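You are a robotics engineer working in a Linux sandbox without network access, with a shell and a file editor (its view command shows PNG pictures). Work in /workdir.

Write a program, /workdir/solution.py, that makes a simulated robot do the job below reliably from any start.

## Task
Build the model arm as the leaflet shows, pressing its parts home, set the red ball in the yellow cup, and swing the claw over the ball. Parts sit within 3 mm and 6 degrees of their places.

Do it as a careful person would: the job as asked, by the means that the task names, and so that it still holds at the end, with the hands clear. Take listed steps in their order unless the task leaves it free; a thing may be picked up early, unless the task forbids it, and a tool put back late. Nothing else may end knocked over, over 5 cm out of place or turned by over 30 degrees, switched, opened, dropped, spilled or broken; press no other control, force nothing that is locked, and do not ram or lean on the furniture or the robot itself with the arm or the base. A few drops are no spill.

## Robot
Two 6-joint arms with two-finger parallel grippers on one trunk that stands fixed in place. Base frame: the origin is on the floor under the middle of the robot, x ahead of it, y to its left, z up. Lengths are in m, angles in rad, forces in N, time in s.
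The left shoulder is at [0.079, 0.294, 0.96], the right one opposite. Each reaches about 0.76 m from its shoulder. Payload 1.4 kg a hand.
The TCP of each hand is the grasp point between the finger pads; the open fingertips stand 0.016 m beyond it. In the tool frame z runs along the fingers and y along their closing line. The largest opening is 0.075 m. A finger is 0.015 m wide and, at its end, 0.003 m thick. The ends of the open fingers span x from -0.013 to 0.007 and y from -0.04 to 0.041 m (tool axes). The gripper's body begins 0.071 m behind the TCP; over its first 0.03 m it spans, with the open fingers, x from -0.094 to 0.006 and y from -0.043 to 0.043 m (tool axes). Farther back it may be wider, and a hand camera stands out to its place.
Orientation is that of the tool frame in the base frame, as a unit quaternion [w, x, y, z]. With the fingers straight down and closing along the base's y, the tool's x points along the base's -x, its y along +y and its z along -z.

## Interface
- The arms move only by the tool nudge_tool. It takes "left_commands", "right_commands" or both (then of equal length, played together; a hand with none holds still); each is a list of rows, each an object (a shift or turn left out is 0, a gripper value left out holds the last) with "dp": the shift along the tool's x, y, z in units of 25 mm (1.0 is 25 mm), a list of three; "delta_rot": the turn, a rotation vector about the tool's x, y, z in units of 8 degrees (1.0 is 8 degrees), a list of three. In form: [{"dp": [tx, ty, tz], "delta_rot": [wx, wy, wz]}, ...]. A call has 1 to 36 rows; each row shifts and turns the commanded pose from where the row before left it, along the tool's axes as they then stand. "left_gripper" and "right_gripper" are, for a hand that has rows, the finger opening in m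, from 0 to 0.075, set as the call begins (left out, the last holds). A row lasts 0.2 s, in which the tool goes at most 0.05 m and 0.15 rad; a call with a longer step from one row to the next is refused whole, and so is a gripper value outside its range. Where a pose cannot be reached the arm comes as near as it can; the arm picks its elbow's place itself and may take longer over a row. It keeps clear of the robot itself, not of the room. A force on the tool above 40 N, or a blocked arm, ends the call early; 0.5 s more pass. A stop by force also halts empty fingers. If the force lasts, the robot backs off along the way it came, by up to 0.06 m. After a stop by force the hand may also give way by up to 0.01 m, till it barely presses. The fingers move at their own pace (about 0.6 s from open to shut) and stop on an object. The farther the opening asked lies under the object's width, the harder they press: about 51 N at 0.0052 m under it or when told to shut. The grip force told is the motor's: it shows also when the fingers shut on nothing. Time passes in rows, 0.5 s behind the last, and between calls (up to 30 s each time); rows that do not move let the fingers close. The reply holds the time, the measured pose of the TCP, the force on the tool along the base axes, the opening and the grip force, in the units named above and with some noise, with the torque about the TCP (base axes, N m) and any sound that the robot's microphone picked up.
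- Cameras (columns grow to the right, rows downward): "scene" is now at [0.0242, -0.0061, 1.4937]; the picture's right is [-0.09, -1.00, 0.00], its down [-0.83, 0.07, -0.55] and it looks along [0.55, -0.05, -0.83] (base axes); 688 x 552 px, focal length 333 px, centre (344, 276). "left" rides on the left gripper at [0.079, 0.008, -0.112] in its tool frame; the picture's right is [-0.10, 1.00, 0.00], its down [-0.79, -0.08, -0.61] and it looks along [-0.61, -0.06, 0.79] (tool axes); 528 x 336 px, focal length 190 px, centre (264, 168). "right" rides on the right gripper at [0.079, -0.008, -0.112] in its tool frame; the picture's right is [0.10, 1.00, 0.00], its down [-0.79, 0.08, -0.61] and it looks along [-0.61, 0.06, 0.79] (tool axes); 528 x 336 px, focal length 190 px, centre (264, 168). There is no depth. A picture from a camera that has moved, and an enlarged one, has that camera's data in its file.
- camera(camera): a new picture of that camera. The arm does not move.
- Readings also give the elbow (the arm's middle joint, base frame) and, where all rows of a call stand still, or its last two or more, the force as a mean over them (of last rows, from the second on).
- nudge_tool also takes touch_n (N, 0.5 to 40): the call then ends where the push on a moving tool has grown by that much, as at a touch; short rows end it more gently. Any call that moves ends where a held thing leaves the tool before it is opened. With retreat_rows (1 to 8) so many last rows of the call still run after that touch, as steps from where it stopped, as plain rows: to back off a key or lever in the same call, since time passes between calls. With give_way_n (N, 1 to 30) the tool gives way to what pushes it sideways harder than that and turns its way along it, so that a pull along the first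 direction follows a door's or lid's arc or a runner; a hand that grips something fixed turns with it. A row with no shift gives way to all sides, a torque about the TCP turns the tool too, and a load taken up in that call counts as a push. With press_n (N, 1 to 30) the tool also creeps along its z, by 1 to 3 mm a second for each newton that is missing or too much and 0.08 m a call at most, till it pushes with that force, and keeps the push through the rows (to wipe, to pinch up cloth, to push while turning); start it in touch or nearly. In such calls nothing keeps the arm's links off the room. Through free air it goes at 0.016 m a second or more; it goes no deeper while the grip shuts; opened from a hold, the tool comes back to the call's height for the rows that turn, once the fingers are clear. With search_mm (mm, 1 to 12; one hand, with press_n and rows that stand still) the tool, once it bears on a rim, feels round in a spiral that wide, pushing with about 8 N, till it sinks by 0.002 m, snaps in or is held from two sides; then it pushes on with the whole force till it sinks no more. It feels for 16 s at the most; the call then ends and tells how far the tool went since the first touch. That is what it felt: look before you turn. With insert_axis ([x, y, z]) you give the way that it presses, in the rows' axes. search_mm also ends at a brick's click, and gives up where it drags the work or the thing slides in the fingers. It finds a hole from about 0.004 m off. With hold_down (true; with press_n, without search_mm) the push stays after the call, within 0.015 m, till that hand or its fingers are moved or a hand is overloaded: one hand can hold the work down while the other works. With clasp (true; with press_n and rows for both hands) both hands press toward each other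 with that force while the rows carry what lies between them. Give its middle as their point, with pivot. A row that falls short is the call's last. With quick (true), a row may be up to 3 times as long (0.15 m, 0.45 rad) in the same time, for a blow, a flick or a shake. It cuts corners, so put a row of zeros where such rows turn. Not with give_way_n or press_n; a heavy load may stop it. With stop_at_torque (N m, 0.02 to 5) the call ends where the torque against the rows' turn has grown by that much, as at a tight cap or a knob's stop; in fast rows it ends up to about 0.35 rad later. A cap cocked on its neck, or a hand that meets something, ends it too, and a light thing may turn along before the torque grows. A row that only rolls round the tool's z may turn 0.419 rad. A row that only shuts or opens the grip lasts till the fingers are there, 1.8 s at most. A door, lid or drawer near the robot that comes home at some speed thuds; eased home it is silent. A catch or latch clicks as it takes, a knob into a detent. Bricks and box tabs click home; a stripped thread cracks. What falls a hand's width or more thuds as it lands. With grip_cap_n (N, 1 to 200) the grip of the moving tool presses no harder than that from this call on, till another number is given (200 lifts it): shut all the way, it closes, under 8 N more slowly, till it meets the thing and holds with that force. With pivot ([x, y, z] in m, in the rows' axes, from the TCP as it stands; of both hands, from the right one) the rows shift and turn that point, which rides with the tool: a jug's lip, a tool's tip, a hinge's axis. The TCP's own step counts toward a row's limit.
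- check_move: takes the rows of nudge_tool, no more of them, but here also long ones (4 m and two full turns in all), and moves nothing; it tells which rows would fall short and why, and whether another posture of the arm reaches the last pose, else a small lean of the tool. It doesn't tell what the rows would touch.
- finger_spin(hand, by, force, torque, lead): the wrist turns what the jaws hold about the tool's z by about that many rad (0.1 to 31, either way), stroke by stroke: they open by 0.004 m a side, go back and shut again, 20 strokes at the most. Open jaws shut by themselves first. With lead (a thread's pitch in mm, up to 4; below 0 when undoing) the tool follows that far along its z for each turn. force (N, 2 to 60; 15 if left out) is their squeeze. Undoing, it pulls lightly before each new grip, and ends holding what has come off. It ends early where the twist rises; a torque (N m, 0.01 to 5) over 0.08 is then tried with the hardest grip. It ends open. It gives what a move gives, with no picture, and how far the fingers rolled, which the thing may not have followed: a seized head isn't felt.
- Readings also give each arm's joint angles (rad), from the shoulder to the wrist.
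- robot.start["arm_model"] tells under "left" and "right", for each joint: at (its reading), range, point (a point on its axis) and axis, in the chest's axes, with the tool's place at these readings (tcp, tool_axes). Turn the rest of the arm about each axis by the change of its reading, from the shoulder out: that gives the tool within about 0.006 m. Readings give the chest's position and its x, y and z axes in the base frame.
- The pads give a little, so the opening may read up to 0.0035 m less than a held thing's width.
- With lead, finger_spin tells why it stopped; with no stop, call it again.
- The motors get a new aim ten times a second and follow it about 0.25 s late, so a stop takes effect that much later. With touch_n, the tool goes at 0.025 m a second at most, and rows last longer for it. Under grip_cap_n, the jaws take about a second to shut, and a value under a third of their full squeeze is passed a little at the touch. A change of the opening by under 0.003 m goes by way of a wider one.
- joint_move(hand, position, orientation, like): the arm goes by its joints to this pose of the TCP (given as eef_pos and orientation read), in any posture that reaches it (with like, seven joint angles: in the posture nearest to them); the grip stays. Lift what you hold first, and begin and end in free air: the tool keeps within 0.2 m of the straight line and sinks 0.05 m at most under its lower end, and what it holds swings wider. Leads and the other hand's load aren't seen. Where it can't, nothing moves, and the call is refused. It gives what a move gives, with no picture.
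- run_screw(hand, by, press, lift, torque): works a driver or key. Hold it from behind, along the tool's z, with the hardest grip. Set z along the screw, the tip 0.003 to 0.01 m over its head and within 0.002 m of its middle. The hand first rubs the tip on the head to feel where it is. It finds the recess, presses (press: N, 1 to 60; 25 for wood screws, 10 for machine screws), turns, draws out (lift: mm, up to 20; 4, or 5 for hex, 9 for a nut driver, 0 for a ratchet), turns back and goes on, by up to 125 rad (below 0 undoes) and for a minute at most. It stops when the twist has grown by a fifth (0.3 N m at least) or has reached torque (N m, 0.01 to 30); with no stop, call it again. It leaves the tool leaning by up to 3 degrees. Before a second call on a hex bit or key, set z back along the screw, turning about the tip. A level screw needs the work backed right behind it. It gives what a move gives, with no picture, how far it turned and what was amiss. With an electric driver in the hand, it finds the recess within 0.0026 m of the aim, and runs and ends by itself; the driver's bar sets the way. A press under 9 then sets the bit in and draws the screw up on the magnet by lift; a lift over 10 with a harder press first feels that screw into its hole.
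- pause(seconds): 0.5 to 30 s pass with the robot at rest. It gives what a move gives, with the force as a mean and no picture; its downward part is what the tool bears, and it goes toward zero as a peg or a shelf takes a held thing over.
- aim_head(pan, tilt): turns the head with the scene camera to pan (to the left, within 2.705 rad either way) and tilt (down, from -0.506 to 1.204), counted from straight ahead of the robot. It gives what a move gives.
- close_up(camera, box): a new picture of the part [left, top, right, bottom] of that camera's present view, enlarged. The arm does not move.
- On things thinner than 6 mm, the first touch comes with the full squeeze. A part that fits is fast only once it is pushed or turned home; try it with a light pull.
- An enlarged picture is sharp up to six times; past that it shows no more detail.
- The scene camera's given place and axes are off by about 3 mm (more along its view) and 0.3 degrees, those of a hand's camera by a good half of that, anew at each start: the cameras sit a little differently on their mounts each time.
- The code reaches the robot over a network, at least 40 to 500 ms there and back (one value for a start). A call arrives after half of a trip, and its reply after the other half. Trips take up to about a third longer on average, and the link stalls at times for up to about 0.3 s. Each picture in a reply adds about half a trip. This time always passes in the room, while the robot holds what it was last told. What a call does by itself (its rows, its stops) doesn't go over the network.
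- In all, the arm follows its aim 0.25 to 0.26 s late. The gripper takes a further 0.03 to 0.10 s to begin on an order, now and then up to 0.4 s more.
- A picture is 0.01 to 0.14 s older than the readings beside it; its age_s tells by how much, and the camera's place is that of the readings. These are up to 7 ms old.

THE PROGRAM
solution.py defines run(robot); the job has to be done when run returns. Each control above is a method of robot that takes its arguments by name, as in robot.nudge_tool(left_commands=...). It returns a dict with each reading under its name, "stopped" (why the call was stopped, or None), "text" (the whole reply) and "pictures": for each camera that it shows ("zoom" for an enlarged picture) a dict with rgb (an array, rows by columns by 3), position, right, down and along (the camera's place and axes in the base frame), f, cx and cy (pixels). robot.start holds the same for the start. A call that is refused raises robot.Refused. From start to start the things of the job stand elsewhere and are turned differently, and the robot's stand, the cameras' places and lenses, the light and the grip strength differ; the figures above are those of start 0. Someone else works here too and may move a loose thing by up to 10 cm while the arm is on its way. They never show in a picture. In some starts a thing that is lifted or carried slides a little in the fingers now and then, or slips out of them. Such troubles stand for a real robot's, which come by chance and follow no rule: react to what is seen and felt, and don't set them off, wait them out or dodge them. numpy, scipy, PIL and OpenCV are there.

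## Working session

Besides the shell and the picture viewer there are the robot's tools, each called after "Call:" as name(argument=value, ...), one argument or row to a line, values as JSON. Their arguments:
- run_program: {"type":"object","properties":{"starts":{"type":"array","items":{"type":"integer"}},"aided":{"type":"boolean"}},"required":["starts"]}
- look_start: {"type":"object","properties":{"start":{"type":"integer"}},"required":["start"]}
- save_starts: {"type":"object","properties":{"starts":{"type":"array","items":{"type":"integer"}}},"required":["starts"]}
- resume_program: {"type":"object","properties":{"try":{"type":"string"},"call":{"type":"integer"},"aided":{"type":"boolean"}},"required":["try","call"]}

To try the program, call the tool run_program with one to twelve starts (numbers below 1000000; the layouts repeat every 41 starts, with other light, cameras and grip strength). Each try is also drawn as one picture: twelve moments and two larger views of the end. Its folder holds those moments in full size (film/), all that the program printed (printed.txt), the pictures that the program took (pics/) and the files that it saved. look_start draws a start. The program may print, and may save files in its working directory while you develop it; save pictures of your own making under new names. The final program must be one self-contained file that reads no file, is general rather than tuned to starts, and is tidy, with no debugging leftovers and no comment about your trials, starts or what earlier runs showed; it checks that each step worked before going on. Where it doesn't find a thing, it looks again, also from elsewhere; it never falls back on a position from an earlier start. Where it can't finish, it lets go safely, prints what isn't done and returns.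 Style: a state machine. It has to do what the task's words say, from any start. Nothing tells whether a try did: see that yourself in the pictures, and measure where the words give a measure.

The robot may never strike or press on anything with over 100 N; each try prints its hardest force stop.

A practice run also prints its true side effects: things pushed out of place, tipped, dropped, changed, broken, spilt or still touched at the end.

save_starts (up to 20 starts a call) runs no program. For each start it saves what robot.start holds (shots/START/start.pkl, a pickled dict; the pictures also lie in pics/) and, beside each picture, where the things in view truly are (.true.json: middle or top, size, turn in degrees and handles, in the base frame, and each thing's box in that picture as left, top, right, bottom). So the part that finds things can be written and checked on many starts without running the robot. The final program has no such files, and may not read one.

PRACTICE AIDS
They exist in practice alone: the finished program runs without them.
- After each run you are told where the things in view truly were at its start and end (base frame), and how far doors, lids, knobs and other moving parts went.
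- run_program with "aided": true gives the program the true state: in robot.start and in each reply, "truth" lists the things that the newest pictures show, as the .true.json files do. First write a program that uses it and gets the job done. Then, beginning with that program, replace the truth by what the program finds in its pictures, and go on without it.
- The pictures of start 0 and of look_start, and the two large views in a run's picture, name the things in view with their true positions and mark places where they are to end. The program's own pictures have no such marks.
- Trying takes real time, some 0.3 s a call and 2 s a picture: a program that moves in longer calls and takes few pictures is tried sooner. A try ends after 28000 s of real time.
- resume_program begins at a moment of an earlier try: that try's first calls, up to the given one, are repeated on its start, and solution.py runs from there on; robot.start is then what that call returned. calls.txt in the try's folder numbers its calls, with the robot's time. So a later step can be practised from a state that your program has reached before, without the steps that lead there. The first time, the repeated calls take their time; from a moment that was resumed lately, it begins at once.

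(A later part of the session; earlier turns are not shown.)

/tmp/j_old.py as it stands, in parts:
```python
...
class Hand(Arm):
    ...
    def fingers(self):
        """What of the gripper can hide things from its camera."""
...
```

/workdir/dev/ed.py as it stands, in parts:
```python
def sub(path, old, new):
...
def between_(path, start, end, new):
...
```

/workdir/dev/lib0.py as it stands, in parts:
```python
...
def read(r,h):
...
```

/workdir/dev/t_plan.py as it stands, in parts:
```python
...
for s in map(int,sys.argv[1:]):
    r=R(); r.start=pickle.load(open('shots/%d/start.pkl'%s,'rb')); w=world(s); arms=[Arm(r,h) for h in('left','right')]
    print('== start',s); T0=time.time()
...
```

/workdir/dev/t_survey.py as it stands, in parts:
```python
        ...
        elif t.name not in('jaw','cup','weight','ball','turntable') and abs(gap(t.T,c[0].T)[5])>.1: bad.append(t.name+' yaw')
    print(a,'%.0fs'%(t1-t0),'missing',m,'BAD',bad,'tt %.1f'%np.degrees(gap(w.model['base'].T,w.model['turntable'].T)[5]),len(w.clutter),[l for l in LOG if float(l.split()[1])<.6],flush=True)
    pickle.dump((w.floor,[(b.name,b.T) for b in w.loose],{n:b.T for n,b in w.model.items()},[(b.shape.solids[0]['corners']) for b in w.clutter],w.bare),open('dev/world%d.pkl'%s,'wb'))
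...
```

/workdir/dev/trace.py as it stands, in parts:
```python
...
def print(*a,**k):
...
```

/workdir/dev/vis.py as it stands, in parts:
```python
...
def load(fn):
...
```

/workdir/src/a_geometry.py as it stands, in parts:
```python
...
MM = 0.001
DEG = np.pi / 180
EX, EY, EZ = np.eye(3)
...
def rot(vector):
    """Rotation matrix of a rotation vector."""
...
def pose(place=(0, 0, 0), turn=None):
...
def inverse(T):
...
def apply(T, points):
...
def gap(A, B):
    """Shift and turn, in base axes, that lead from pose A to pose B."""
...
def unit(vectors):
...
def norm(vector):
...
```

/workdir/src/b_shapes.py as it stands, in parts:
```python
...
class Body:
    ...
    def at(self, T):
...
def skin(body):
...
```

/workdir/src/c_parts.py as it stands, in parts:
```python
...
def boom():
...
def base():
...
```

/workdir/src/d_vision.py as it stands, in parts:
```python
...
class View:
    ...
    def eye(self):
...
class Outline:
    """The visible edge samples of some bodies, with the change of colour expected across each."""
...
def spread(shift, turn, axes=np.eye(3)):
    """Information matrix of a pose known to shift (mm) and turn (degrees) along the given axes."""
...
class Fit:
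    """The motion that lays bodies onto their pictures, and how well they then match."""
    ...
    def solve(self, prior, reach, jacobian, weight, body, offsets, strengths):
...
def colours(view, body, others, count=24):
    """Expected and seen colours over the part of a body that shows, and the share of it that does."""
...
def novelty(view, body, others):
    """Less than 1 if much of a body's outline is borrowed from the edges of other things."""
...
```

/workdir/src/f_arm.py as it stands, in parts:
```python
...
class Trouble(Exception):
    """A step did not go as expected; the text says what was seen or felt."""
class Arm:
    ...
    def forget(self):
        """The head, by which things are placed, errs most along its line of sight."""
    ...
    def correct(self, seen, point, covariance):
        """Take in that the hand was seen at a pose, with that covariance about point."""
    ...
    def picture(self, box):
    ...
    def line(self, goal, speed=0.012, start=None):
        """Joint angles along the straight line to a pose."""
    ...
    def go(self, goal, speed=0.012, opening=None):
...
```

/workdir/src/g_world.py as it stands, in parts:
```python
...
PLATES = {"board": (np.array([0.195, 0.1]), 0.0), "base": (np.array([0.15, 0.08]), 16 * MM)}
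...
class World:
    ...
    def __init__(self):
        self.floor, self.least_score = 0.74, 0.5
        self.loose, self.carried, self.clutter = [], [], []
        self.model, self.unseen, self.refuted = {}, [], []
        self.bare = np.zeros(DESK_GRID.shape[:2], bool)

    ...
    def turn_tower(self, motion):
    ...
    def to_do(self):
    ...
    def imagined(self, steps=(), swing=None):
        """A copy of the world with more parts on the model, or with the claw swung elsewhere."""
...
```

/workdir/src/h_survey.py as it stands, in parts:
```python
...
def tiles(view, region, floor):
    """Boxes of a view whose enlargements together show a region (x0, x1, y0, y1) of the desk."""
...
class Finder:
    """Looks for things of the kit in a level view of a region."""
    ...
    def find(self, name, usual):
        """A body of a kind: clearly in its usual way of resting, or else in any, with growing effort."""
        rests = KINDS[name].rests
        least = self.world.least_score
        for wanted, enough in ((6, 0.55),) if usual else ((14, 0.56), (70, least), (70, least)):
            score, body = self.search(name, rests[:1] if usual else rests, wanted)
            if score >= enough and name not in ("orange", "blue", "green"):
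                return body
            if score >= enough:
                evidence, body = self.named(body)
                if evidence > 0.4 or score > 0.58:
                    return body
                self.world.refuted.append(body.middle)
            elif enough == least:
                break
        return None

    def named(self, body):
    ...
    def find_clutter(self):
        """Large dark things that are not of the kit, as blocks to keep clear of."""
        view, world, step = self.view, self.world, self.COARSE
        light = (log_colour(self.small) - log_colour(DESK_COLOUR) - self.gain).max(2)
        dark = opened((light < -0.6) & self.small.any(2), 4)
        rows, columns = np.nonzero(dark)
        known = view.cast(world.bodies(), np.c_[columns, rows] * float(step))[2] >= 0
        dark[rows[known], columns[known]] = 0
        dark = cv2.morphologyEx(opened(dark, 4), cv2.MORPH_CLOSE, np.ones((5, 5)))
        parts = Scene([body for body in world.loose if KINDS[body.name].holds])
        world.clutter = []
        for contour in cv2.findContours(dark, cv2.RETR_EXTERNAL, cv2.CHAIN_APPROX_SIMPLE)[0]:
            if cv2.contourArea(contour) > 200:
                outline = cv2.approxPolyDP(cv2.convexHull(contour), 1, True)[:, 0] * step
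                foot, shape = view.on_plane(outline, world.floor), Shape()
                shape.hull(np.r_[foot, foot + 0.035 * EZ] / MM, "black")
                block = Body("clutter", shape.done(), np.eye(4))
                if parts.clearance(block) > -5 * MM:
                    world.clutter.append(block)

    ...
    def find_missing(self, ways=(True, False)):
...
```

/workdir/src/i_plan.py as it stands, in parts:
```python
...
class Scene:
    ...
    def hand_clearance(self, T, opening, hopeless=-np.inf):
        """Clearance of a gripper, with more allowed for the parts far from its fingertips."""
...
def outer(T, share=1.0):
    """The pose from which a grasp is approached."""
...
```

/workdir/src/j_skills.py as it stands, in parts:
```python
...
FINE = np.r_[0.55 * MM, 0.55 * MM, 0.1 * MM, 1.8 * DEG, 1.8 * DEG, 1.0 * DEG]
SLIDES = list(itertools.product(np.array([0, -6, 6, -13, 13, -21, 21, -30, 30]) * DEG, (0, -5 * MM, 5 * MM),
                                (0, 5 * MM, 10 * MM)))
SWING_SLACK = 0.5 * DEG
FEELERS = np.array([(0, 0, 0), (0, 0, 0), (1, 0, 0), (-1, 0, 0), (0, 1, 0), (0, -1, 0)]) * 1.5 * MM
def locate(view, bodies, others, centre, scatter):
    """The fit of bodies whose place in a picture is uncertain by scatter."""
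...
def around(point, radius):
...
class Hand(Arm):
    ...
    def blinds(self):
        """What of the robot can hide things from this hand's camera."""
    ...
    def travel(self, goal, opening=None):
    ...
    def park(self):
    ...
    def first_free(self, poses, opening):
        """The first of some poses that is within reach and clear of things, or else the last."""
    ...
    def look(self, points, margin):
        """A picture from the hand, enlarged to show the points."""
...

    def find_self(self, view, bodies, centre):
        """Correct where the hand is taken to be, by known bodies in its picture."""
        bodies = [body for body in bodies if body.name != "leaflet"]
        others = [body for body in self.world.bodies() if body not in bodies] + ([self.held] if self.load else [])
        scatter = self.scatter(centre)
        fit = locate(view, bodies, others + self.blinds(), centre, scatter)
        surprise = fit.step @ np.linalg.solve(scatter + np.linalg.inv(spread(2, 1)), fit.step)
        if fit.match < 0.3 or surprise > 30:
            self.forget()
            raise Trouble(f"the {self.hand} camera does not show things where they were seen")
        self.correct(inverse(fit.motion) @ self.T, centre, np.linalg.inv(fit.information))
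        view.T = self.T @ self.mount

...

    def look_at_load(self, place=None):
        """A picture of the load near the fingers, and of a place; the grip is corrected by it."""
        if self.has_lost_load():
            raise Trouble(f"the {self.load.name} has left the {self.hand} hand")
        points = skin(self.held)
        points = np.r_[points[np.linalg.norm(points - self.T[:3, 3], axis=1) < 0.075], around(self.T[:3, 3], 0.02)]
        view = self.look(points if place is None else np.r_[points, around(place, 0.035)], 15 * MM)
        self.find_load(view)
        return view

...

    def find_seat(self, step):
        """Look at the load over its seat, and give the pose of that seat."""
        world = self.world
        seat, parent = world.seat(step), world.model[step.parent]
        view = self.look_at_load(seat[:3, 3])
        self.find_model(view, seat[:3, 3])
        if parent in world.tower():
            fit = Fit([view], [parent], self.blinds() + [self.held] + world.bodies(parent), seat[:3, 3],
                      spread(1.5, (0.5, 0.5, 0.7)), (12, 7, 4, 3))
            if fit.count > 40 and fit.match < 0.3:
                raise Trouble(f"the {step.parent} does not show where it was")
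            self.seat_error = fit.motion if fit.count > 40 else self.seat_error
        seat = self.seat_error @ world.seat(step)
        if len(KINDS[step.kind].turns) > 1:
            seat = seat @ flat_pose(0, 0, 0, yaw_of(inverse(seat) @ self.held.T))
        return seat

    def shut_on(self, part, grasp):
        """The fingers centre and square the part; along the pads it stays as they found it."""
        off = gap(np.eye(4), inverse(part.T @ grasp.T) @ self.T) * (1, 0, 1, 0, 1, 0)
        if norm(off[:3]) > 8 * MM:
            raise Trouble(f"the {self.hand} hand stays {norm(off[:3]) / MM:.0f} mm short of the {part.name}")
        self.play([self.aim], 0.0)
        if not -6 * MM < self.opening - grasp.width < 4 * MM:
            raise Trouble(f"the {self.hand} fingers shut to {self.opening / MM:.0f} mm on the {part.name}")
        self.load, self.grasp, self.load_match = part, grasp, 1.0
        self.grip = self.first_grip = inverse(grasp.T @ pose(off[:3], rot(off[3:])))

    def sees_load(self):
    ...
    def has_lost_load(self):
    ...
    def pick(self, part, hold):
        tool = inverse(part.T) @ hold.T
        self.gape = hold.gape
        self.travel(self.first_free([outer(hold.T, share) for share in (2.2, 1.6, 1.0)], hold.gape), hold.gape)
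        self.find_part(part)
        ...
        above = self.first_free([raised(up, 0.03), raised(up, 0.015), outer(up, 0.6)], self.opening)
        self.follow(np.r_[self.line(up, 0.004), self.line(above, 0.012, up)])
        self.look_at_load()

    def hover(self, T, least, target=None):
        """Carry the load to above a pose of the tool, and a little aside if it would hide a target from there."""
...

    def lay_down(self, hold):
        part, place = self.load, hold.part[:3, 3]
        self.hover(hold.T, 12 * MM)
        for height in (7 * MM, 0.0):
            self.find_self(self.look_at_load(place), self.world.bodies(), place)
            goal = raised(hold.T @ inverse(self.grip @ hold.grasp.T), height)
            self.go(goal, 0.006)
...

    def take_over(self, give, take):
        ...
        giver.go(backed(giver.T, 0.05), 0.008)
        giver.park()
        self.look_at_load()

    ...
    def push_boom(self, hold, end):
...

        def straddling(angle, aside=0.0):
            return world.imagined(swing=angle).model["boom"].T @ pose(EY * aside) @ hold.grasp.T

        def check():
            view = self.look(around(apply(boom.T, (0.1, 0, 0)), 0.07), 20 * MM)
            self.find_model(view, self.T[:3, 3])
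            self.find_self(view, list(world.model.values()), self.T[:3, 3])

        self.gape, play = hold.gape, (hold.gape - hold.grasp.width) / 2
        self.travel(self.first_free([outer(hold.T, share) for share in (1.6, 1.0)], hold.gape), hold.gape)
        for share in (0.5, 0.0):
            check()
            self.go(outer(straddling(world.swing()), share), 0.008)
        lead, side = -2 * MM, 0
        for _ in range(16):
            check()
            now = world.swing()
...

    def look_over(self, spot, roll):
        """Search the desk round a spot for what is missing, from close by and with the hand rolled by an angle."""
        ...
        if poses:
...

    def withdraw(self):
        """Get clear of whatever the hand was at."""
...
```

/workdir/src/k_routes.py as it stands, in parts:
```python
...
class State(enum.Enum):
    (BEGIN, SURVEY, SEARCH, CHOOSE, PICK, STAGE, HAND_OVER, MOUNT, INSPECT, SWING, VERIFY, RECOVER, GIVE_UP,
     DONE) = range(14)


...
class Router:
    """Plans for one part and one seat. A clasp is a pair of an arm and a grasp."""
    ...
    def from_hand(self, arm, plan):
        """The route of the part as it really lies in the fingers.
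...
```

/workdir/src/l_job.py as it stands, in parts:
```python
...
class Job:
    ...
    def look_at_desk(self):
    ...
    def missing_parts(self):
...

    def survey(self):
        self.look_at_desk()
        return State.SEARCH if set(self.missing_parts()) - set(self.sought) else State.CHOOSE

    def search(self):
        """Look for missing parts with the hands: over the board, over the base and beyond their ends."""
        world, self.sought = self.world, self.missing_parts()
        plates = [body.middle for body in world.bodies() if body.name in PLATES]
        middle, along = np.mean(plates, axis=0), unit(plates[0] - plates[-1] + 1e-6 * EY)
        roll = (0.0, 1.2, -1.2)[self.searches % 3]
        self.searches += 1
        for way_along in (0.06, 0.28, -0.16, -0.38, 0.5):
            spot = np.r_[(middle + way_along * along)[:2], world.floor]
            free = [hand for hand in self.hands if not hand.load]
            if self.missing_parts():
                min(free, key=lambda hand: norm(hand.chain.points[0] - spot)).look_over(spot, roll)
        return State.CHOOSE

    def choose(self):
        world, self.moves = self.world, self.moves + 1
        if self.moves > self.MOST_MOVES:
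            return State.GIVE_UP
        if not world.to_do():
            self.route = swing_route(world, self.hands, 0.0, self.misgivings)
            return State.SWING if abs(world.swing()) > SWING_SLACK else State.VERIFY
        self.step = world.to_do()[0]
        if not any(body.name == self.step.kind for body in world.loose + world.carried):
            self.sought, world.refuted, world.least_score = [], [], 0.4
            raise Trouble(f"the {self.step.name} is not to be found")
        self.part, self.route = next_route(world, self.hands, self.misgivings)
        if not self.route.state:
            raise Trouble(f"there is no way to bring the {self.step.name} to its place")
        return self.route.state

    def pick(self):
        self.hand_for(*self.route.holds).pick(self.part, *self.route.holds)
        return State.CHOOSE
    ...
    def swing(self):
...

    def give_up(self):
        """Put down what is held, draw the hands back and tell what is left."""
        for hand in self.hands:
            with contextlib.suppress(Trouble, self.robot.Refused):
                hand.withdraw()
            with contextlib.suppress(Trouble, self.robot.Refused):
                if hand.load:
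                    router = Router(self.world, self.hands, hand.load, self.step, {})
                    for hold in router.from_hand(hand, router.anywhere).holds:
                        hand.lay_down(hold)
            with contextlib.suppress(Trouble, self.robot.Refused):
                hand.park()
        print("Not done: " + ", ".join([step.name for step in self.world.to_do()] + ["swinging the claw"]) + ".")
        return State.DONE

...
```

View /workdir/start0/pics/000_left.png

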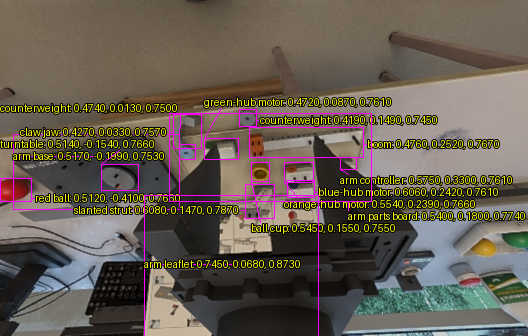

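```bash
cd /workdir; cp -r src bak/src022b; cat > /tmp/e1.py <<'EOF'
exec(open('dev/ed.py').read())
P='src/j_skills.py'
between_(P,'SLIDES = list(','SWING_SLACK =','''SLIDES = [np.r_[x * MM, 0, z * MM, EY * turn * DEG]
          for turn, x, z in itertools.product((0, -6, 6, -13, 13, -21, 21, -30, 30), (0, -5, 5), (0, 5, 10))]
''')
between_(P,'    def find_self(self, view, bodies, centre):','    def look_at_load(','''    def find_self(self, view, bodies, centre, least=60):
        """Correct where the hand is taken to be, by known bodies in its picture. Tells if enough of them is in view."""
        bodies = [body for body in bodies if body.name != "leaflet"]
        others = [body for body in self.world.bodies() if body not in bodies] + self.blinds()
        others += [self.held] if self.load else []
        if len(Outline(view, bodies, others)) < least:
            return False
        scatter = self.scatter(centre)
        fit = locate(view, bodies, others, centre, scatter)
        surprise = fit.step @ np.linalg.solve(scatter + np.linalg.inv(spread(2, 1)), fit.step)
        if fit.match < 0.3 or surprise > 30:
            self.forget()
            raise Trouble(f"the {self.hand} camera does not show things where they were seen")
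        self.correct(inverse(fit.motion) @ self.T, centre, np.linalg.inv(fit.information))
        view.T = self.T @ self.mount
        return True

    def find_part(self, part, known=False):
        """Look at a loose part and its surroundings, and correct its pose: little, if it is known from close by."""
        view = self.look(skin(part), 30 * MM)
        self.find_self(view, self.world.bodies(), part.middle)
        others = self.blinds() + self.world.bodies(part)
        if colours(view, part, others)[2] < 0.25:
            return
        fit = Fit([view], [part], others, part.middle, spread((1.2, 1.2, 0.7), (0.7, 0.7, 1.2)), (12, 7, 4, 3))
        if not known or fit.match < 0.42:
            free = locate(view, [part], others, part.middle, np.linalg.inv(spread((3, 3, 1), (1.5, 1.5, 4))))
            fit = free if free.match > fit.match + 0.03 or (free.count > 100 and free.match > 0.7) else fit
        found = part.at(fit.motion @ part.T)
        if fit.match * (1 if known or fit.match > 0.6 else novelty(view, found, others)) < 0.42:
            raise Trouble(f"the {part.name} does not show as it was seen")
        part.T = found.T
        if norm(fit.step[:3]) > 10 * MM:
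            raise Trouble(f"the {part.name} lies {norm(fit.step[:3]) / MM:.0f} mm from where it was seen")

    def find_load(self, view):
        """Correct how the load lies in the fingers. That it has slid, and more so turned, needs good evidence."""
        T, others, play = self.T, self.blinds() + self.world.bodies(), self.grasp.play

        def fitted(grip, shift, turn, start=np.zeros(6)):
            held = self.load.at(T @ grip)
            fit = Fit([view], [held], others, T[:3, 3], spread((shift, 2, shift), (1, turn, play), T[:3, :3]),
                      (12, 7, 4, 3), np.r_[T[:3, :3] @ start[:3], T[:3, :3] @ start[3:]])
            return fit.match, inverse(T) @ fit.motion @ held.T

        match, self.grip = fitted(self.first_grip, 1.3, 1.5, gap(np.eye(4), self.grip @ inverse(self.first_grip)))
        needed, before = match + 0.14, self.grip
        swivels = [np.r_[0, 0, 0, EZ * share * play * DEG] for share in (-2, 2, -4, 4) if play > 1]
        for slide in swivels + SLIDES if match < min(0.6, self.load_match - 0.1) else ():
            turn = norm(slide[3:])
            if needed + turn < 0.95:
                slid, grip = fitted(pose(slide[:3], rot(slide[3:])) @ before, 4, 3)
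                if slid > max(needed + turn, 0.45):
                    match, needed, self.grip, self.first_grip = slid, slid - turn + 0.03, grip, grip
        self.load_match = match

''')
between_(P,'    def look_at_load(','    def find_seat(','''    def look_at_load(self, place=None, needed=True):
        """A picture of the load near the fingers, and of a place; the grip is corrected by it."""
        if self.has_lost_load():
            raise Trouble(f"the {self.load.name} has left the {self.hand} hand")
        points = skin(self.held)
        points = np.r_[points[np.linalg.norm(points - self.T[:3, 3], axis=1) < 0.075], around(self.T[:3, 3], 0.02)]
        view = self.look(points if place is None else np.r_[points, around(place, 0.035)], 15 * MM)
        self.find_load(view)
        if needed and not self.sees_load():
            raise Trouble(f"the {self.load.name} does not show in the {self.hand} hand")
        return view

    def find_model(self, view, centre, pushed=False):
        """Correct the hand's pose and the turntable's angle by a picture of the model.

        Without the base in view only one of them can be told: the angle, if the turntable has just been pushed.
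        """
        world = self.world
        tower, axis = world.tower(), world.model["turntable"].T[:3, 3]
        if self.find_self(view, [body for body in world.model.values() if body not in tower[1:]], centre, 200) or pushed:
            others = [body for body in world.bodies() if body not in tower] + ([self.held] if self.load else [])
            fit = Fit([view], tower, others + self.blinds(), axis, spread(0.01, (0.01, 0.01, 3)), (24, 12, 7, 4, 3))
            world.turn_tower(fit.motion if fit.match > 0.3 else np.eye(4))
        else:
            self.find_self(view, world.model.values(), centre)

''')
sub(P,'''        self.play([self.aim], 0.0)
        if not -6 * MM < self.opening - grasp.width < 4 * MM:
''','''        self.play([self.aim], 0.0)
        if self.opening < 2 * MM:
            self.world.refuted.append(part.middle)
        if not -6 * MM < self.opening - grasp.width < 4 * MM:
''')
sub(P,'''        tool = inverse(part.T) @ hold.T
        self.gape = hold.gape
''','''        part.T, tool, self.gape = hold.part, inverse(hold.part) @ hold.T, hold.gape
''')
sub(P,'''self.line(above, 0.012, up)])
        self.look_at_load()''','''self.line(above, 0.012, up)])
        self.look_at_load(needed=False)''')
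sub(P,'''    def lay_down(self, hold):
        part, place = self.load, hold.part[:3, 3]
        self.hover(hold.T, 12 * MM)
        for height in (7 * MM, 0.0):
            self.find_self(self.look_at_load(place), self.world.bodies(), place)
''','''    def lay_down(self, hold, looking=True):
        part, place = self.load, hold.part[:3, 3]
        self.hover(hold.T, 12 * MM)
        for height in (7 * MM, 0.0):
            if looking:
                self.find_self(self.look_at_load(place, needed=False), self.world.bodies(), place)
''')
sub(P,'''        giver.park()
        self.look_at_load()''','''        giver.park()
        self.look_at_load(needed=False)''')
between_(P,'        def straddling(','        lead, side = -2','''        def straddling(angle, aside=0.0):
            across = EY * aside * np.sign(hold.grasp.T[1, 1])
            return world.imagined(swing=angle).model["boom"].T @ hold.grasp.T @ pose(across)

        def check():
            view = self.look(np.r_[around(apply(boom.T, (0.1, 0, 0)), 0.07), [world.model["base"].middle]], 20 * MM)
            self.find_model(view, self.T[:3, 3], pushed=side != 0)
            self.find_self(view, world.model.values(), self.T[:3, 3])

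        self.gape, play = hold.gape, (hold.gape - hold.grasp.width) / 2
        lead, side = -2 * MM, 0
        self.travel(self.first_free([outer(hold.T, share) for share in (1.6, 1.0)], hold.gape), hold.gape)
        for share in (0.5, 0.0):
            check()
            self.go(outer(straddling(world.swing()), share), 0.008)
''')
sub(P,'''        lead, side = -2 * MM, 0
        for _ in range(16):''','''        for _ in range(16):''')
between_(P,'    def look_over(','    def withdraw(','''    def look_over(self, spot, roll, reach):
        """Search the desk round a spot for what is missing, from close by and with the hand rolled by an angle."""
        heading = rot(EZ * np.arctan2(*(spot - self.chain.points[0])[1::-1]))
        poses = [pose(spot + heading @ (-back, 0, height), heading @ rot(EY * (np.pi - tilt * DEG)) @ rot(EZ * roll))
                 for height in (0.21, 0.27) for back, tilt in ((0, 0), (0.03, 5), (0.06, 15), (0.1, 25), (0.16, 36))]
        scene = self.world.scene()
        poses = [T for T in poses if self.chain.solve(T)[1] > 0.06 and scene.hand_clearance(T, 0.075) > 0.025]
        if poses:
            self.partner.park()
            self.travel(poses[0], 0.075)
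            self.find_self(self.look(around(spot, 0.15), 0.0), self.world.bodies(), spot)
            region = spot[[0, 0, 1, 1]] + reach * np.array([-1, 1.4, -1, 1])
            views = [self.picture(box) for box in tiles(self.camera, region, self.world.floor)]
            Finder(views, self.world, region, self.blinds()).find_missing()

''')
P='src/k_routes.py'
sub(P,'''    (BEGIN, SURVEY, SEARCH, CHOOSE, PICK, STAGE, HAND_OVER, MOUNT, INSPECT, SWING, VERIFY, RECOVER, GIVE_UP,
     DONE) = range(14)''','''    (BEGIN, SURVEY, EXAMINE, SEARCH, CHOOSE, PICK, STAGE, HAND_OVER, MOUNT, INSPECT, SWING, VERIFY, RECOVER, GIVE_UP,
     DONE) = range(15)''')
P='src/g_world.py'
sub(P,"self.model, self.unseen, self.refuted = {}, [], []","self.model, self.unseen, self.refuted, self.hunches = {}, [], [], []")
P='src/h_survey.py'
sub(P,'''            elif enough == least:
                break
''','''            elif enough == least:
                self.world.hunches += [body.middle] if score > 0.3 else []
                break
''')
sub(P,'''        world.clutter = []
        self.find_model()''','''        world.clutter, world.hunches = [], []
        self.find_model()''')
P='src/l_job.py'
between_(P,'    def survey(self):','    def choose(self):','''    def survey(self):
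        self.look_at_desk()
        if self.part in self.world.loose and self.part.middle[2] < self.world.floor + 0.055:
            return State.EXAMINE
        return State.SEARCH if set(self.missing_parts()) - set(self.sought) else State.CHOOSE

    def look_over(self, spot, reach):
        hand = min((hand for hand in self.hands if not hand.load), key=lambda hand: norm(hand.chain.points[0] - spot))
        hand.look_over(np.r_[spot[:2], self.world.floor], (1.2, -1.2, 0.0)[self.searches % 3], reach)

    def examine(self):
        """Forget how the part that gave trouble was taken to lie, and find it anew from close by."""
        part, self.part = self.part, None
        self.world.loose.remove(part)
        for _ in range(2):
            if part.name in self.missing_parts():
                self.look_over(part.middle, 0.09)
                self.searches += 1
        if part.name not in self.missing_parts():
            return State.CHOOSE
        self.world.refuted.append(part.middle)
        return State.SURVEY

    def search(self):
        """Look for missing parts with the hands: where the head saw something, then all along the board and the base."""
        world, self.sought = self.world, self.missing_parts()
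        plates = [body.middle for body in world.bodies() if body.name in PLATES]
        middle, along = np.mean(plates, axis=0), unit(plates[0] - plates[-1] + 1e-6 * EY)
        spots = [(middle + way_along * along, 0.17) for way_along in (0.06, 0.28, -0.16, -0.38, 0.5)]
        for spot, reach in [(hunch, 0.09) for hunch in world.hunches[:3]] + spots:
            if self.missing_parts():
                self.look_over(spot, reach)
        self.searches += 1
        return State.CHOOSE

''')
sub(P,'''        world, self.moves = self.world, self.moves + 1
''','''        world, self.moves, self.part = self.world, self.moves + 1, None
''')
sub(P,'''        self.look_at_desk()
        if self.world.to_do() or''','''        self.look_at_desk()
        if self.world.to_do() or''')
between_(P,'    def give_up(self):','        print("Not done','''    def give_up(self):
        """Put down what is held, draw the hands back and tell what is left."""
        for hand in self.hands:
            with contextlib.suppress(Trouble, self.robot.Refused):
                hand.withdraw()
            for looking in (True, False, False):
                with contextlib.suppress(Trouble, self.robot.Refused):
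                    if hand.load:
                        router = Router(self.world, self.hands, hand.load, self.step, {})
                        for hold in router.from_hand(hand, router.anywhere).holds:
                            hand.lay_down(hold, looking)
            with contextlib.suppress(Trouble, self.robot.Refused):
                hand.park()
''')
EOF
python3 /tmp/e1.py; sed -i "s/arms=\[Arm(r,h) for h in('left','right')\]/arms=[Hand(r,h,w) for h in('left','right')]/" dev/t_plan.py; cat dev/vis.py | head -40; cat dev/trace.py; cat mk.sh
```

```text
import sys,json,pickle,glob,os,time
for f in sorted(glob.glob('/workdir/src/[a-y]_*.py')): exec(compile(open(f).read(),f,'exec'))
sys.path.insert(0,'/workdir/dev')
from mont import mont
np.set_printoptions(precision=2,suppress=True,linewidth=200)
def load(fn):
    p=json.load(open(fn+'.json')); p['rgb']=cv2.imread(fn+'.png')[:,:,::-1].copy(); return View(p)
def draw(v,bodies,others=(),s=2,crop=None,im=None):
    o=Outline(v,bodies,others,most=4000)
    im=cv2.resize(v.rgb[:,:,::-1],None,fx=s,fy=s,interpolation=cv2.INTER_CUBIC if s>=1 else cv2.INTER_AREA)
    for p,sg in zip(o.pixels,o.signed): cv2.circle(im,tuple(np.round(((p+.5)*s-.5)*16).astype(int)),14,(0,255,0) if sg else (255,0,255),-1,cv2.LINE_AA,4)
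    if crop and len(o):
        a=np.maximum((o.pixels.min(0)-crop)*s,0).astype(int); b=((o.pixels.max(0)+crop)*s).astype(int); im=im[a[1]:b[1],a[0]:b[0]]
    return im
def sil(v,bodies,im,s=1):
    W,H=v.size; g=np.stack(np.meshgrid(np.arange(W),np.arange(H)),-1).reshape(-1,2).astype(float)
    o=v.cast(bodies,g)[2].reshape(H,W)
    for i in range(len(bodies)):
        for c in cv2.findContours((o==i).astype(np.uint8),cv2.RETR_LIST,1)[0]: cv2.polylines(im,[((c+.5)*s).astype(np.int32)],True,(0,255,255),1)
    return im
def mosaic(run):
    vs=[load(f[:-4]) for f in sorted(glob.glob(run+'/pics/*zoom.png'))[:8]]
    c=np.max([v.centre for v in vs],0); off=[np.rint(c-v.centre).astype(int) for v in vs]
    size=np.max(off,0)+vs[0].size; im=np.zeros((size[1],size[0],3),np.uint8)
    for v,o in zip(vs,off): im[o[1]:o[1]+v.size[1],o[0]:o[0]+v.size[0]]=v.rgb
    v=vs[0]; v.rgb=im; v.centre=c; v.size=size; return v
def truth(run):
    seen={}
    for tr in pickle.load(open(run+'/truth.pkl','rb')):
        for t in tr:
            if 'key' not in t['name']: seen[(t['name'],tuple(t['centre']))]=t
    return list(seen.values())
def rd(r,h):
    from scipy.spatial.transform import Rotation
    w,x,y,z=r[h+'_orientation']; return pose(r[h+'_eef_pos'],Rotation.from_quat([x,y,z,w]).as_matrix())
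RUNS=[1,2,3,4,5,6,8,9,10,14,15,16]
def tiles_of(run): return [load(f[:-4]) for f in sorted(glob.glob(run+'/pics/*zoom.png'))[:8]]
def world(s):
    w=World(); w.floor,l,m,c,*e=pickle.load(open('/workdir/dev/world%d.pkl'%s,'rb')); w.bare=e[0] if e else w.bare; w.loose=[Body(n,KINDS[n].shape,T) for n,T in l]; w.model={n:Body(n,KINDS[n].shape,T) for n,T in m.items()}
    for k in c: sh=Shape(); sh.hull(k/MM,'black'); w.clutter.append(Body('clutter',sh.done(),np.eye(4)))
import pickle,time as _t,sys,traceback
np.set_printoptions(precision=1,suppress=True,linewidth=220)
REC=[]; PICS=[]; NO=[0]; LOGF=open('log.txt','w'); JOB=[None]; NOW=[0.]
def log(*a): print(*a,file=LOGF,flush=True)
def g6(s): return '[%s | %s]'%(' '.join('%.1f'%x for x in s[:3]/MM),' '.join('%.1f'%x for x in s[3:]/DEG))
def heard(r): return [l for l in r['text'].split('\n') if not l.startswith(('left','right','time','chest','head'))and l.strip()]
_fit=Fit.__init__
def _f(self,views,bodies,others,centre,prior,*a,**k):
    _fit(self,views,bodies,others,centre,prior,*a,**k)
    if hasattr(views[0],'no'):
        who=sys._getframe(1); who=who.f_back if who.f_code.co_name in('locate','fitted','<genexpr>') else who
        log('     fit#%d/%d'%(views[0].no,len(REC)),who.f_code.co_name,bodies[0].name if len(bodies)==1 else len(bodies),g6(self.step),'m%.2f n%d'%(self.match,self.count))
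        REC.append((views[0].no,views[0].T.copy(),[(b.name,self.motion@b.T) for b in bodies],[(b.name,b.T.copy()) for b in others],self.step))
Fit.__init__=_f
_pic=Arm.picture
def _p(self,box):
    v=_pic(self,box); v.no=NO[0]; NO[0]+=1; PICS.append((v.no,self.hand,self.read.copy(),self.aim.copy(),self.mount,v.f,v.centre,self.opening,self.reply['time'])); cv2.imwrite('v%03d.jpg'%v.no,v.rgb[:,:,::-1],[1,95]); return v
Arm.picture=_p
_send=Arm.send; CALLS=[0]
def _s(self,aims,opening=None,**o):
    want=getattr(self,'want',None); self.want=None
    r=_send(self,aims,opening,**o); NOW[0]=self.reply['time']; f=sys._getframe(1); names=[]
    while f and len(names)<3 and f.f_code.co_name not in('_w','run'):
        if f.f_code.co_name not in('follow','_fo','play','_pr','_le','_wi'): names.append(f.f_code.co_name)
        f=f.f_back
    log('   %.0f %s %s n%d'%(NOW[0],self.hand[0],'<'.join(names),len(aims)),'at',(self.T[:3,3]*1000).round(1),'miss '+g6(gap(self.T,self.chain.forward(want))) if want is not None else '','w%.1f'%(self.opening*1000),'F',self.reply[self.hand+'_force'],heard(self.reply) or '')
    return r
Arm.send=_s
_follow=Arm.follow
def _fo(self,path,*a,**k):
    self.want=np.array(path[-1]); return _follow(self,path,*a,**k)
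Arm.follow=_fo
_press=Arm.press
def _pr(self,goal,point,force):
    _press(self,goal,point,force)
    if self.load: log('      press %.0f N'%force,'part-point',((self.held.T[:3,3]-point)*1000).round(1))
Arm.press=_pr
_lean=Arm.lean
def _le(self,q,point,force):
    _lean(self,q,point,force)
    if self.load: log('      lean %.1f N'%force,'part-point',((self.held.T[:3,3]-point)*1000).round(1))
Arm.lean=_le
_wig=Arm.wiggle
def _wi(self,goal,point,force,radius):
    _wig(self,goal,point,force,radius); log('      wiggle %.1f N'%(radius/MM),'part-point',((self.held.T[:3,3]-point)*1000).round(1))
Arm.wiggle=_wi
_seat=Hand.find_seat
def _se(self,step):
    s=_seat(self,step); log('    seat: part is off',g6(gap(s,self.held.T)),'swing %.1f'%(self.world.swing()/DEG),'grip',g6(gap(self.grasp.T,inverse(self.grip)))); return s
Hand.find_seat=_se
def desc(h):
    T=h.T; return '%s(%.0f,%.0f,%.0f)t%.0f/g%.0f%s c%.1f'%(h.arm.hand[0].upper(),*(h.part[:2,3]*1000),(h.part[2,3]-h.arm.world.floor)*1000,np.degrees(np.arccos(-T[2,2])),h.gape*1000,'L' if norm(gap(h.T,h.part@h.grasp.T)[3:])>.02 else '',h.cost)
def snapshot(j):
    w=j.world; return dict(floor=w.floor,bare=np.packbits(w.bare),loose=[(b.name,b.T) for b in w.loose],model={n:(b.name,b.T) for n,b in w.model.items()},clutter=[b.shape.solids[0]['corners'] for b in w.clutter],
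      hands=[dict(load=h.load and h.load.name,grasp=h.grasp and (h.grasp.T,h.grasp.width,h.grasp.fits),**{k:getattr(h,k) for k in('error','doubt','sag','band','aim','read','mount','grip','first_grip','parked','gape','load_match')}) for h in j.hands])
SNAPS=[]
def wrap(name):
    f=getattr(Job,name)
    def _w(self):
        JOB[0]=self; t0=_t.process_time(); r=self.route
        if name=='choose': SNAPS.append((CALLS[0],pickle.dumps(snapshot(self)))); dump()
        else: log('== %.0f call %d'%(NOW[0],CALLS[0]),name.upper(),self.part.name if self.part and name in('pick','stage','hand_over','mount') else '',' '.join(map(desc,r.holds))+' route %.1f'%r.cost if r and name in('pick','stage','hand_over','mount','swing') else '')
        try: return f(self)
        except Exception as e: log('!! %s: %s'%(type(e).__name__,e)); raise
        finally:
            if _t.process_time()-t0>8: log('  (%s cpu %.0fs)'%(name,_t.process_time()-t0))
            if name in('survey','search','verify'): log('  world',' '.join('%s(%.0f,%.0f,%.0f)'%(b.name[:4],*(b.middle-self.world.floor*EZ)*1000) for b in self.world.loose),'missing',self.world.missing(),'swing %.1f'%(self.world.swing()/DEG) if self.world.model else '')
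    setattr(Job,name,_w)
for _n in State:
    if _n is not State.DONE: wrap(_n.name.lower())
def dump(): pickle.dump((REC,PICS,SNAPS),open('rec.pkl','wb'))
_print=print
def print(*a,**k):
    _print(*a,**k)
    if 'file' not in k: _print('>>',*a,file=LOGF,flush=True)
CAP=1000
class Capped(BaseException): pass
class Counting:
    def __init__(s,r): s.r=r; s.start=r.start; s.Refused=r.Refused
    def __getattr__(s,n):
        def call(**k):
            CALLS[0]+=1
            if CALLS[0]>CAP: raise Capped()
            return getattr(s.r,n)(**k)
        return call
def run(robot):
    try: Job(Counting(robot)).run()
    except Capped: print('capped at',CAP)
    except Exception: log(traceback.format_exc()); raise
    finally: dump(); print('calls %d, time %.0f, cpu %.0f'%(CALLS[0],NOW[0],_t.process_time()))
#!/bin/sh
# mk.sh [dev files...] : concatenate sources (and dev files) into solution.py
cd /workdir; python3 - "$@" <<'P'
import sys,glob
open('solution.py','w').write('\n\n'.join(open(f).read().rstrip('\n')+'\n' for f in sorted(glob.glob('src/[a-z]_*.py'))+sys.argv[1:]))
P
python3 -m py_compile solution.py
```

```bash
cd /workdir; export OMP_NUM_THREADS=1 OPENBLAS_NUM_THREADS=1; tail -3 /tmp/s1.txt; sed -i "s/\[l for l in LOG if float(l.split()\[1\])<.6\],flush/[l for l in LOG if float(l.split()[1])<.6],np.round(w.hunches,3).tolist(),[(t.name,t.middle.round(3).tolist()) for t in tb if t.name in bad],flush/" dev/t_survey.py; ls runs | grep -E "start19$"; (python3 dev/t_survey.py 022_start2 & python3 dev/t_survey.py 022_start6 $(ls runs | grep -E "start19$" | tail -1); wait)
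```

```text
009_start16 25s missing [] BAD [] tt 55.0 3 []
022_start17 22s missing [] BAD [] tt 55.0 4 []
022_start18 24s missing [] BAD [] tt 54.9 3 []
022_start2 55s missing ['blue'] BAD ['blue'] tt 54.9 3 ['blue 0.26', 'blue+ 0.34', 'blue+ 0.37'] [[0.696, 0.291, 0.744]] [('blue', [0.724, 0.21, 0.76])]
022_start6 70s missing ['jaw'] BAD ['jaw'] tt 55.0 3 ['jaw 0.28', 'jaw+ 0.28', 'jaw+ 0.49'] [[0.526, 0.058, 0.761]] [('jaw', [0.557, -0.326, 0.751]), ('jaw', [0.518, -0.086, 0.757])]
```

```bash
cd /workdir; python3 -c "
import cv2,numpy as np
a=cv2.imread('/tmp/s6.png'); print(a.shape); cv2.imwrite('/tmp/m.png',a[250:950,500:1900])
import pickle
ims=[]
for s in (0,2,6,7,11,12):
    b=pickle.load(open('dev/world%d.pkl'%s,'rb'))[-1]; im=cv2.imread('/tmp/s%d.png'%s); 
    h,w=im.shape[:2]
    # level view: rows = (x1+0.1 - x)/0.5mm, cols=(y1+0.06-y)/0.5mm
    m=cv2.resize(b[::-1,::-1].astype(np.uint8),None,fx=8,fy=8,interpolation=0); M=np.zeros((h,w),np.uint8); M[200:200+m.shape[0],120:120+m.shape[1]]=m[:h-200,:w-120]
    im[M>0]=(im[M>0]*.6+np.array([0,100,0])).astype(np.uint8); ims.append(cv2.resize(im,None,fx=.3,fy=.3,interpolation=cv2.INTER_AREA))
cv2.imwrite('/tmp/m2.png',np.vstack([np.hstack(ims[i:i+2]) for i in (0,2,4)]))
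"
```

```text
(1339, 2480, 3)
```

View /tmp/m.png

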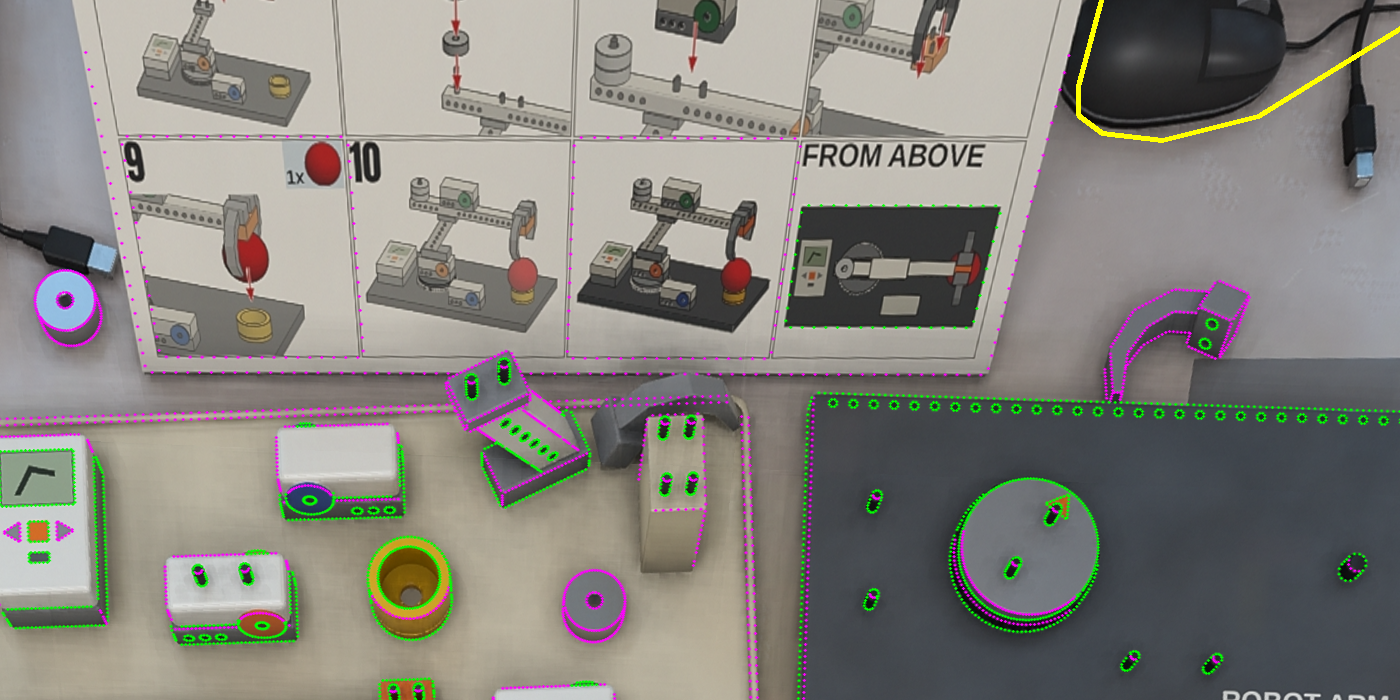

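View /tmp/m2.png

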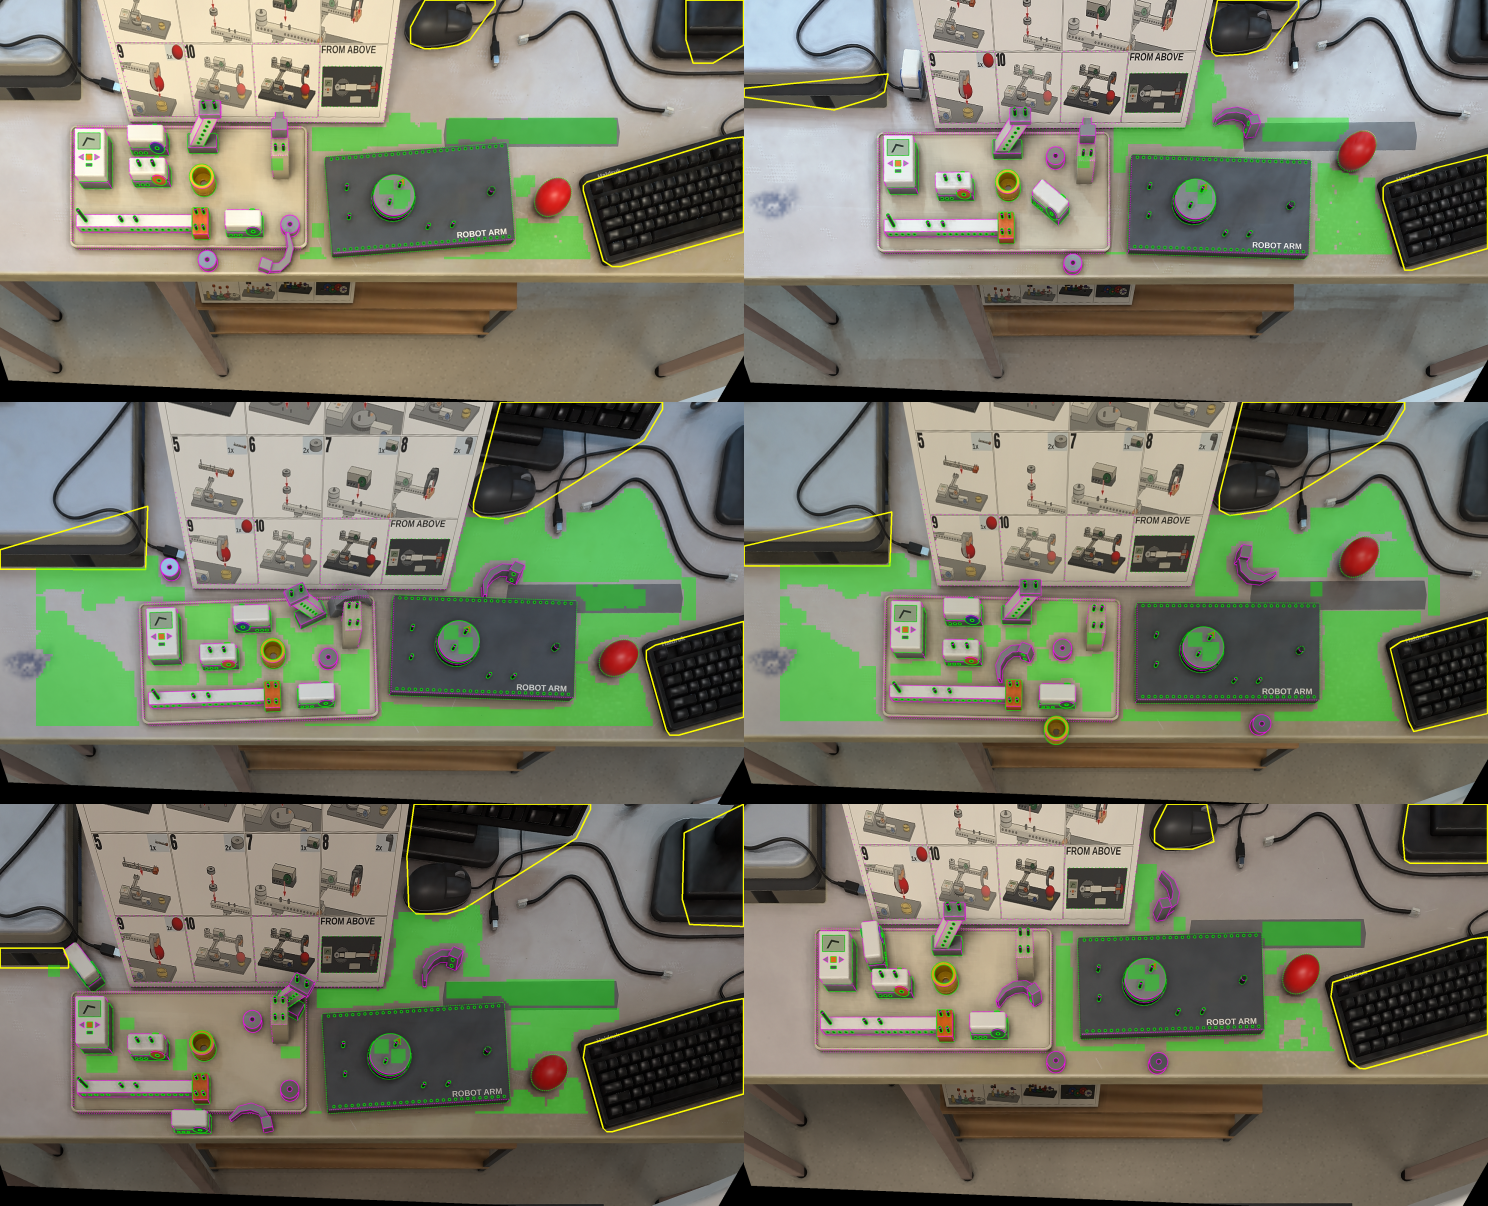

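```bash
cd /workdir; export OMP_NUM_THREADS=1 OPENBLAS_NUM_THREADS=1; cat > /tmp/e2.py <<'EOF'
exec(open('dev/ed.py').read())
sub('src/g_world.py',"self.model, self.unseen, self.refuted, self.hunches = {}, [], [], []","self.model, self.unseen, self.refuted = {}, [], []")
sub('src/h_survey.py',"                self.world.hunches += [body.middle] if score > 0.3 else []\n","")
sub('src/h_survey.py',"world.clutter, world.hunches = [], []","world.clutter = []")
between_('src/l_job.py','    def search(self):','    def choose(self):','''    def search(self):
        """Look for missing parts with the hands: over the board, over the base and beyond their ends."""
        plates, self.sought = [body.middle for body in self.world.bodies() if body.name in PLATES], self.missing_parts()
        middle, along = np.mean(plates, axis=0), unit(plates[0] - plates[-1] + 1e-6 * EY)
        for way_along in (0.06, 0.28, -0.16, -0.38, 0.5):
            if self.missing_parts():
                self.look_over(middle + way_along * along, 0.17)
        self.searches += 1
        return State.CHOOSE

''')
sub('dev/t_survey.py',"np.round(w.hunches,3).tolist(),","")
sub('dev/trace.py',"if name in('survey','search','verify')","if name in('survey','search','verify','examine')")
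EOF
python3 /tmp/e2.py; ./mk.sh dev/trace.py; python3 dev/t_fake.py; ls runs | grep -E "start19"; ls shots; (LIM=9 timeout 500 python3 dev/t_plan.py 0 2 6 > /tmp/p1.txt 2>&1 &  LIM=9 timeout 500 python3 dev/t_plan.py 7 11 12 > /tmp/p2.txt 2>&1; wait); cat /tmp/p1.txt /tmp/p2.txt
```

```text
right 29.935997177946742 [17.26 24.79 54.11  1.93 -4.14  0.84] 0.07883167266845703
True 0.004930343090847833
False False
left 43.93563757623078 [ 0.22 -0.06 54.71 -2.93 -3.99 -0.7 ] 0.22851109504699707
True 0.0014074736510721886
False False
right 37.93576369797962 [ 0.06 -0.02 52.23  0.12 -0.4   0.27] 0.05063748359680176
True 0.00358841395148235
False False
left 49.935536263596596 [ 0.05  0.05 52.33 -0.11 -0.83 -0.45] 0.3170349597930908
True -0.000972324305873129
False False
0
1
10
11
12
13
14
15
16
17
18
19
2
3
4
5
6
7
8
9
== start 0
9.1 blue mot PICK L(612,246,5)t20/g75 c0.1 STAG L(532,100,5)t20/g66 c2.4 PICK R(532,100,5)t38/g45 c0.1 MOUN R(473,-229,16)t38/g45 c0.2 7s
10.8 right ja PICK L(421,55,11)t19/g34 c0.1 HAND L(453,0,220)t43/g28 c0.0 R(453,0,220)t74/g30 c0.0 MOUN R(649,-244,151)t58/g30 c0.4 18s
total 50s 107 MB
== start 2
99.0 blue mot missing 0s
16.0 boom PICK:jaw R(648,-339,13)t33/g34 c0.1 STAG:jaw R(549,78,18)t33/g34 c0.1 PICK L(480,198,5)t0/g38 c0.2 STAG L(481,100,5)t0/g38 c0.2 PICK R(481,100,5)t30/g38 c0.1 MOUN R(540,-263,135)t30/g38 c0.1 20s
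10.2 right ja PICK L(549,78,18)t17/g25 c0.7 HAND L(491,0,130)t49/g19 c0.0 R(491,0,130)t63/g42 c0.0 MOUN R(640,-354,151)t38/g42 c1.8 10s
total 55s 107 MB
== start 6
13.7 left jaw SWIN R(467,-270,135)t20/g38 c0.1 to 20 PICK R(559,-349,13)t9/g34L c2.2 STAG R(362,40,18)t9/g34 c0.1 PICK L(362,40,18)t11/g25 c0.4 HAND L(386,70,160)t43/g19 c0.0 R(386,70,160)t48/g42 c0.0 MOUN R(509,-404,151)t20/g42 c0.2 61s
99.0 right ja missing 0s
total 110s 109 MB
== start 7
15.1 right ja SWIN R(458,-271,135)t20/g38 c0.1 to 20 PICK R(594,-335,13)t15/g26L c2.9 STAG R(383,-60,19)t18/g26 c0.6 PICK L(383,-60,19)t11/g28 c1.1 HAND L(384,70,160)t36/g22 c0.0 R(384,70,160)t60/g42 c0.0 MOUN R(480,-412,151)t10/g42 c0.3 68s
total 144s 109 MB
== start 11
15.4 right ja PICK R(589,-251,13)t29/g34L c2.7 STAG R(371,91,18)t27/g34 c0.2 PICK L(371,91,18)t11/g28 c1.3 HAND L(390,70,160)t43/g22 c0.0 R(390,70,160)t61/g42 c0.0 MOUN R(561,-240,151)t30/g42 c0.2 63s
total 143s 109 MB
== start 12
inf right ja NONE 5s
total 45s 109 MB
```

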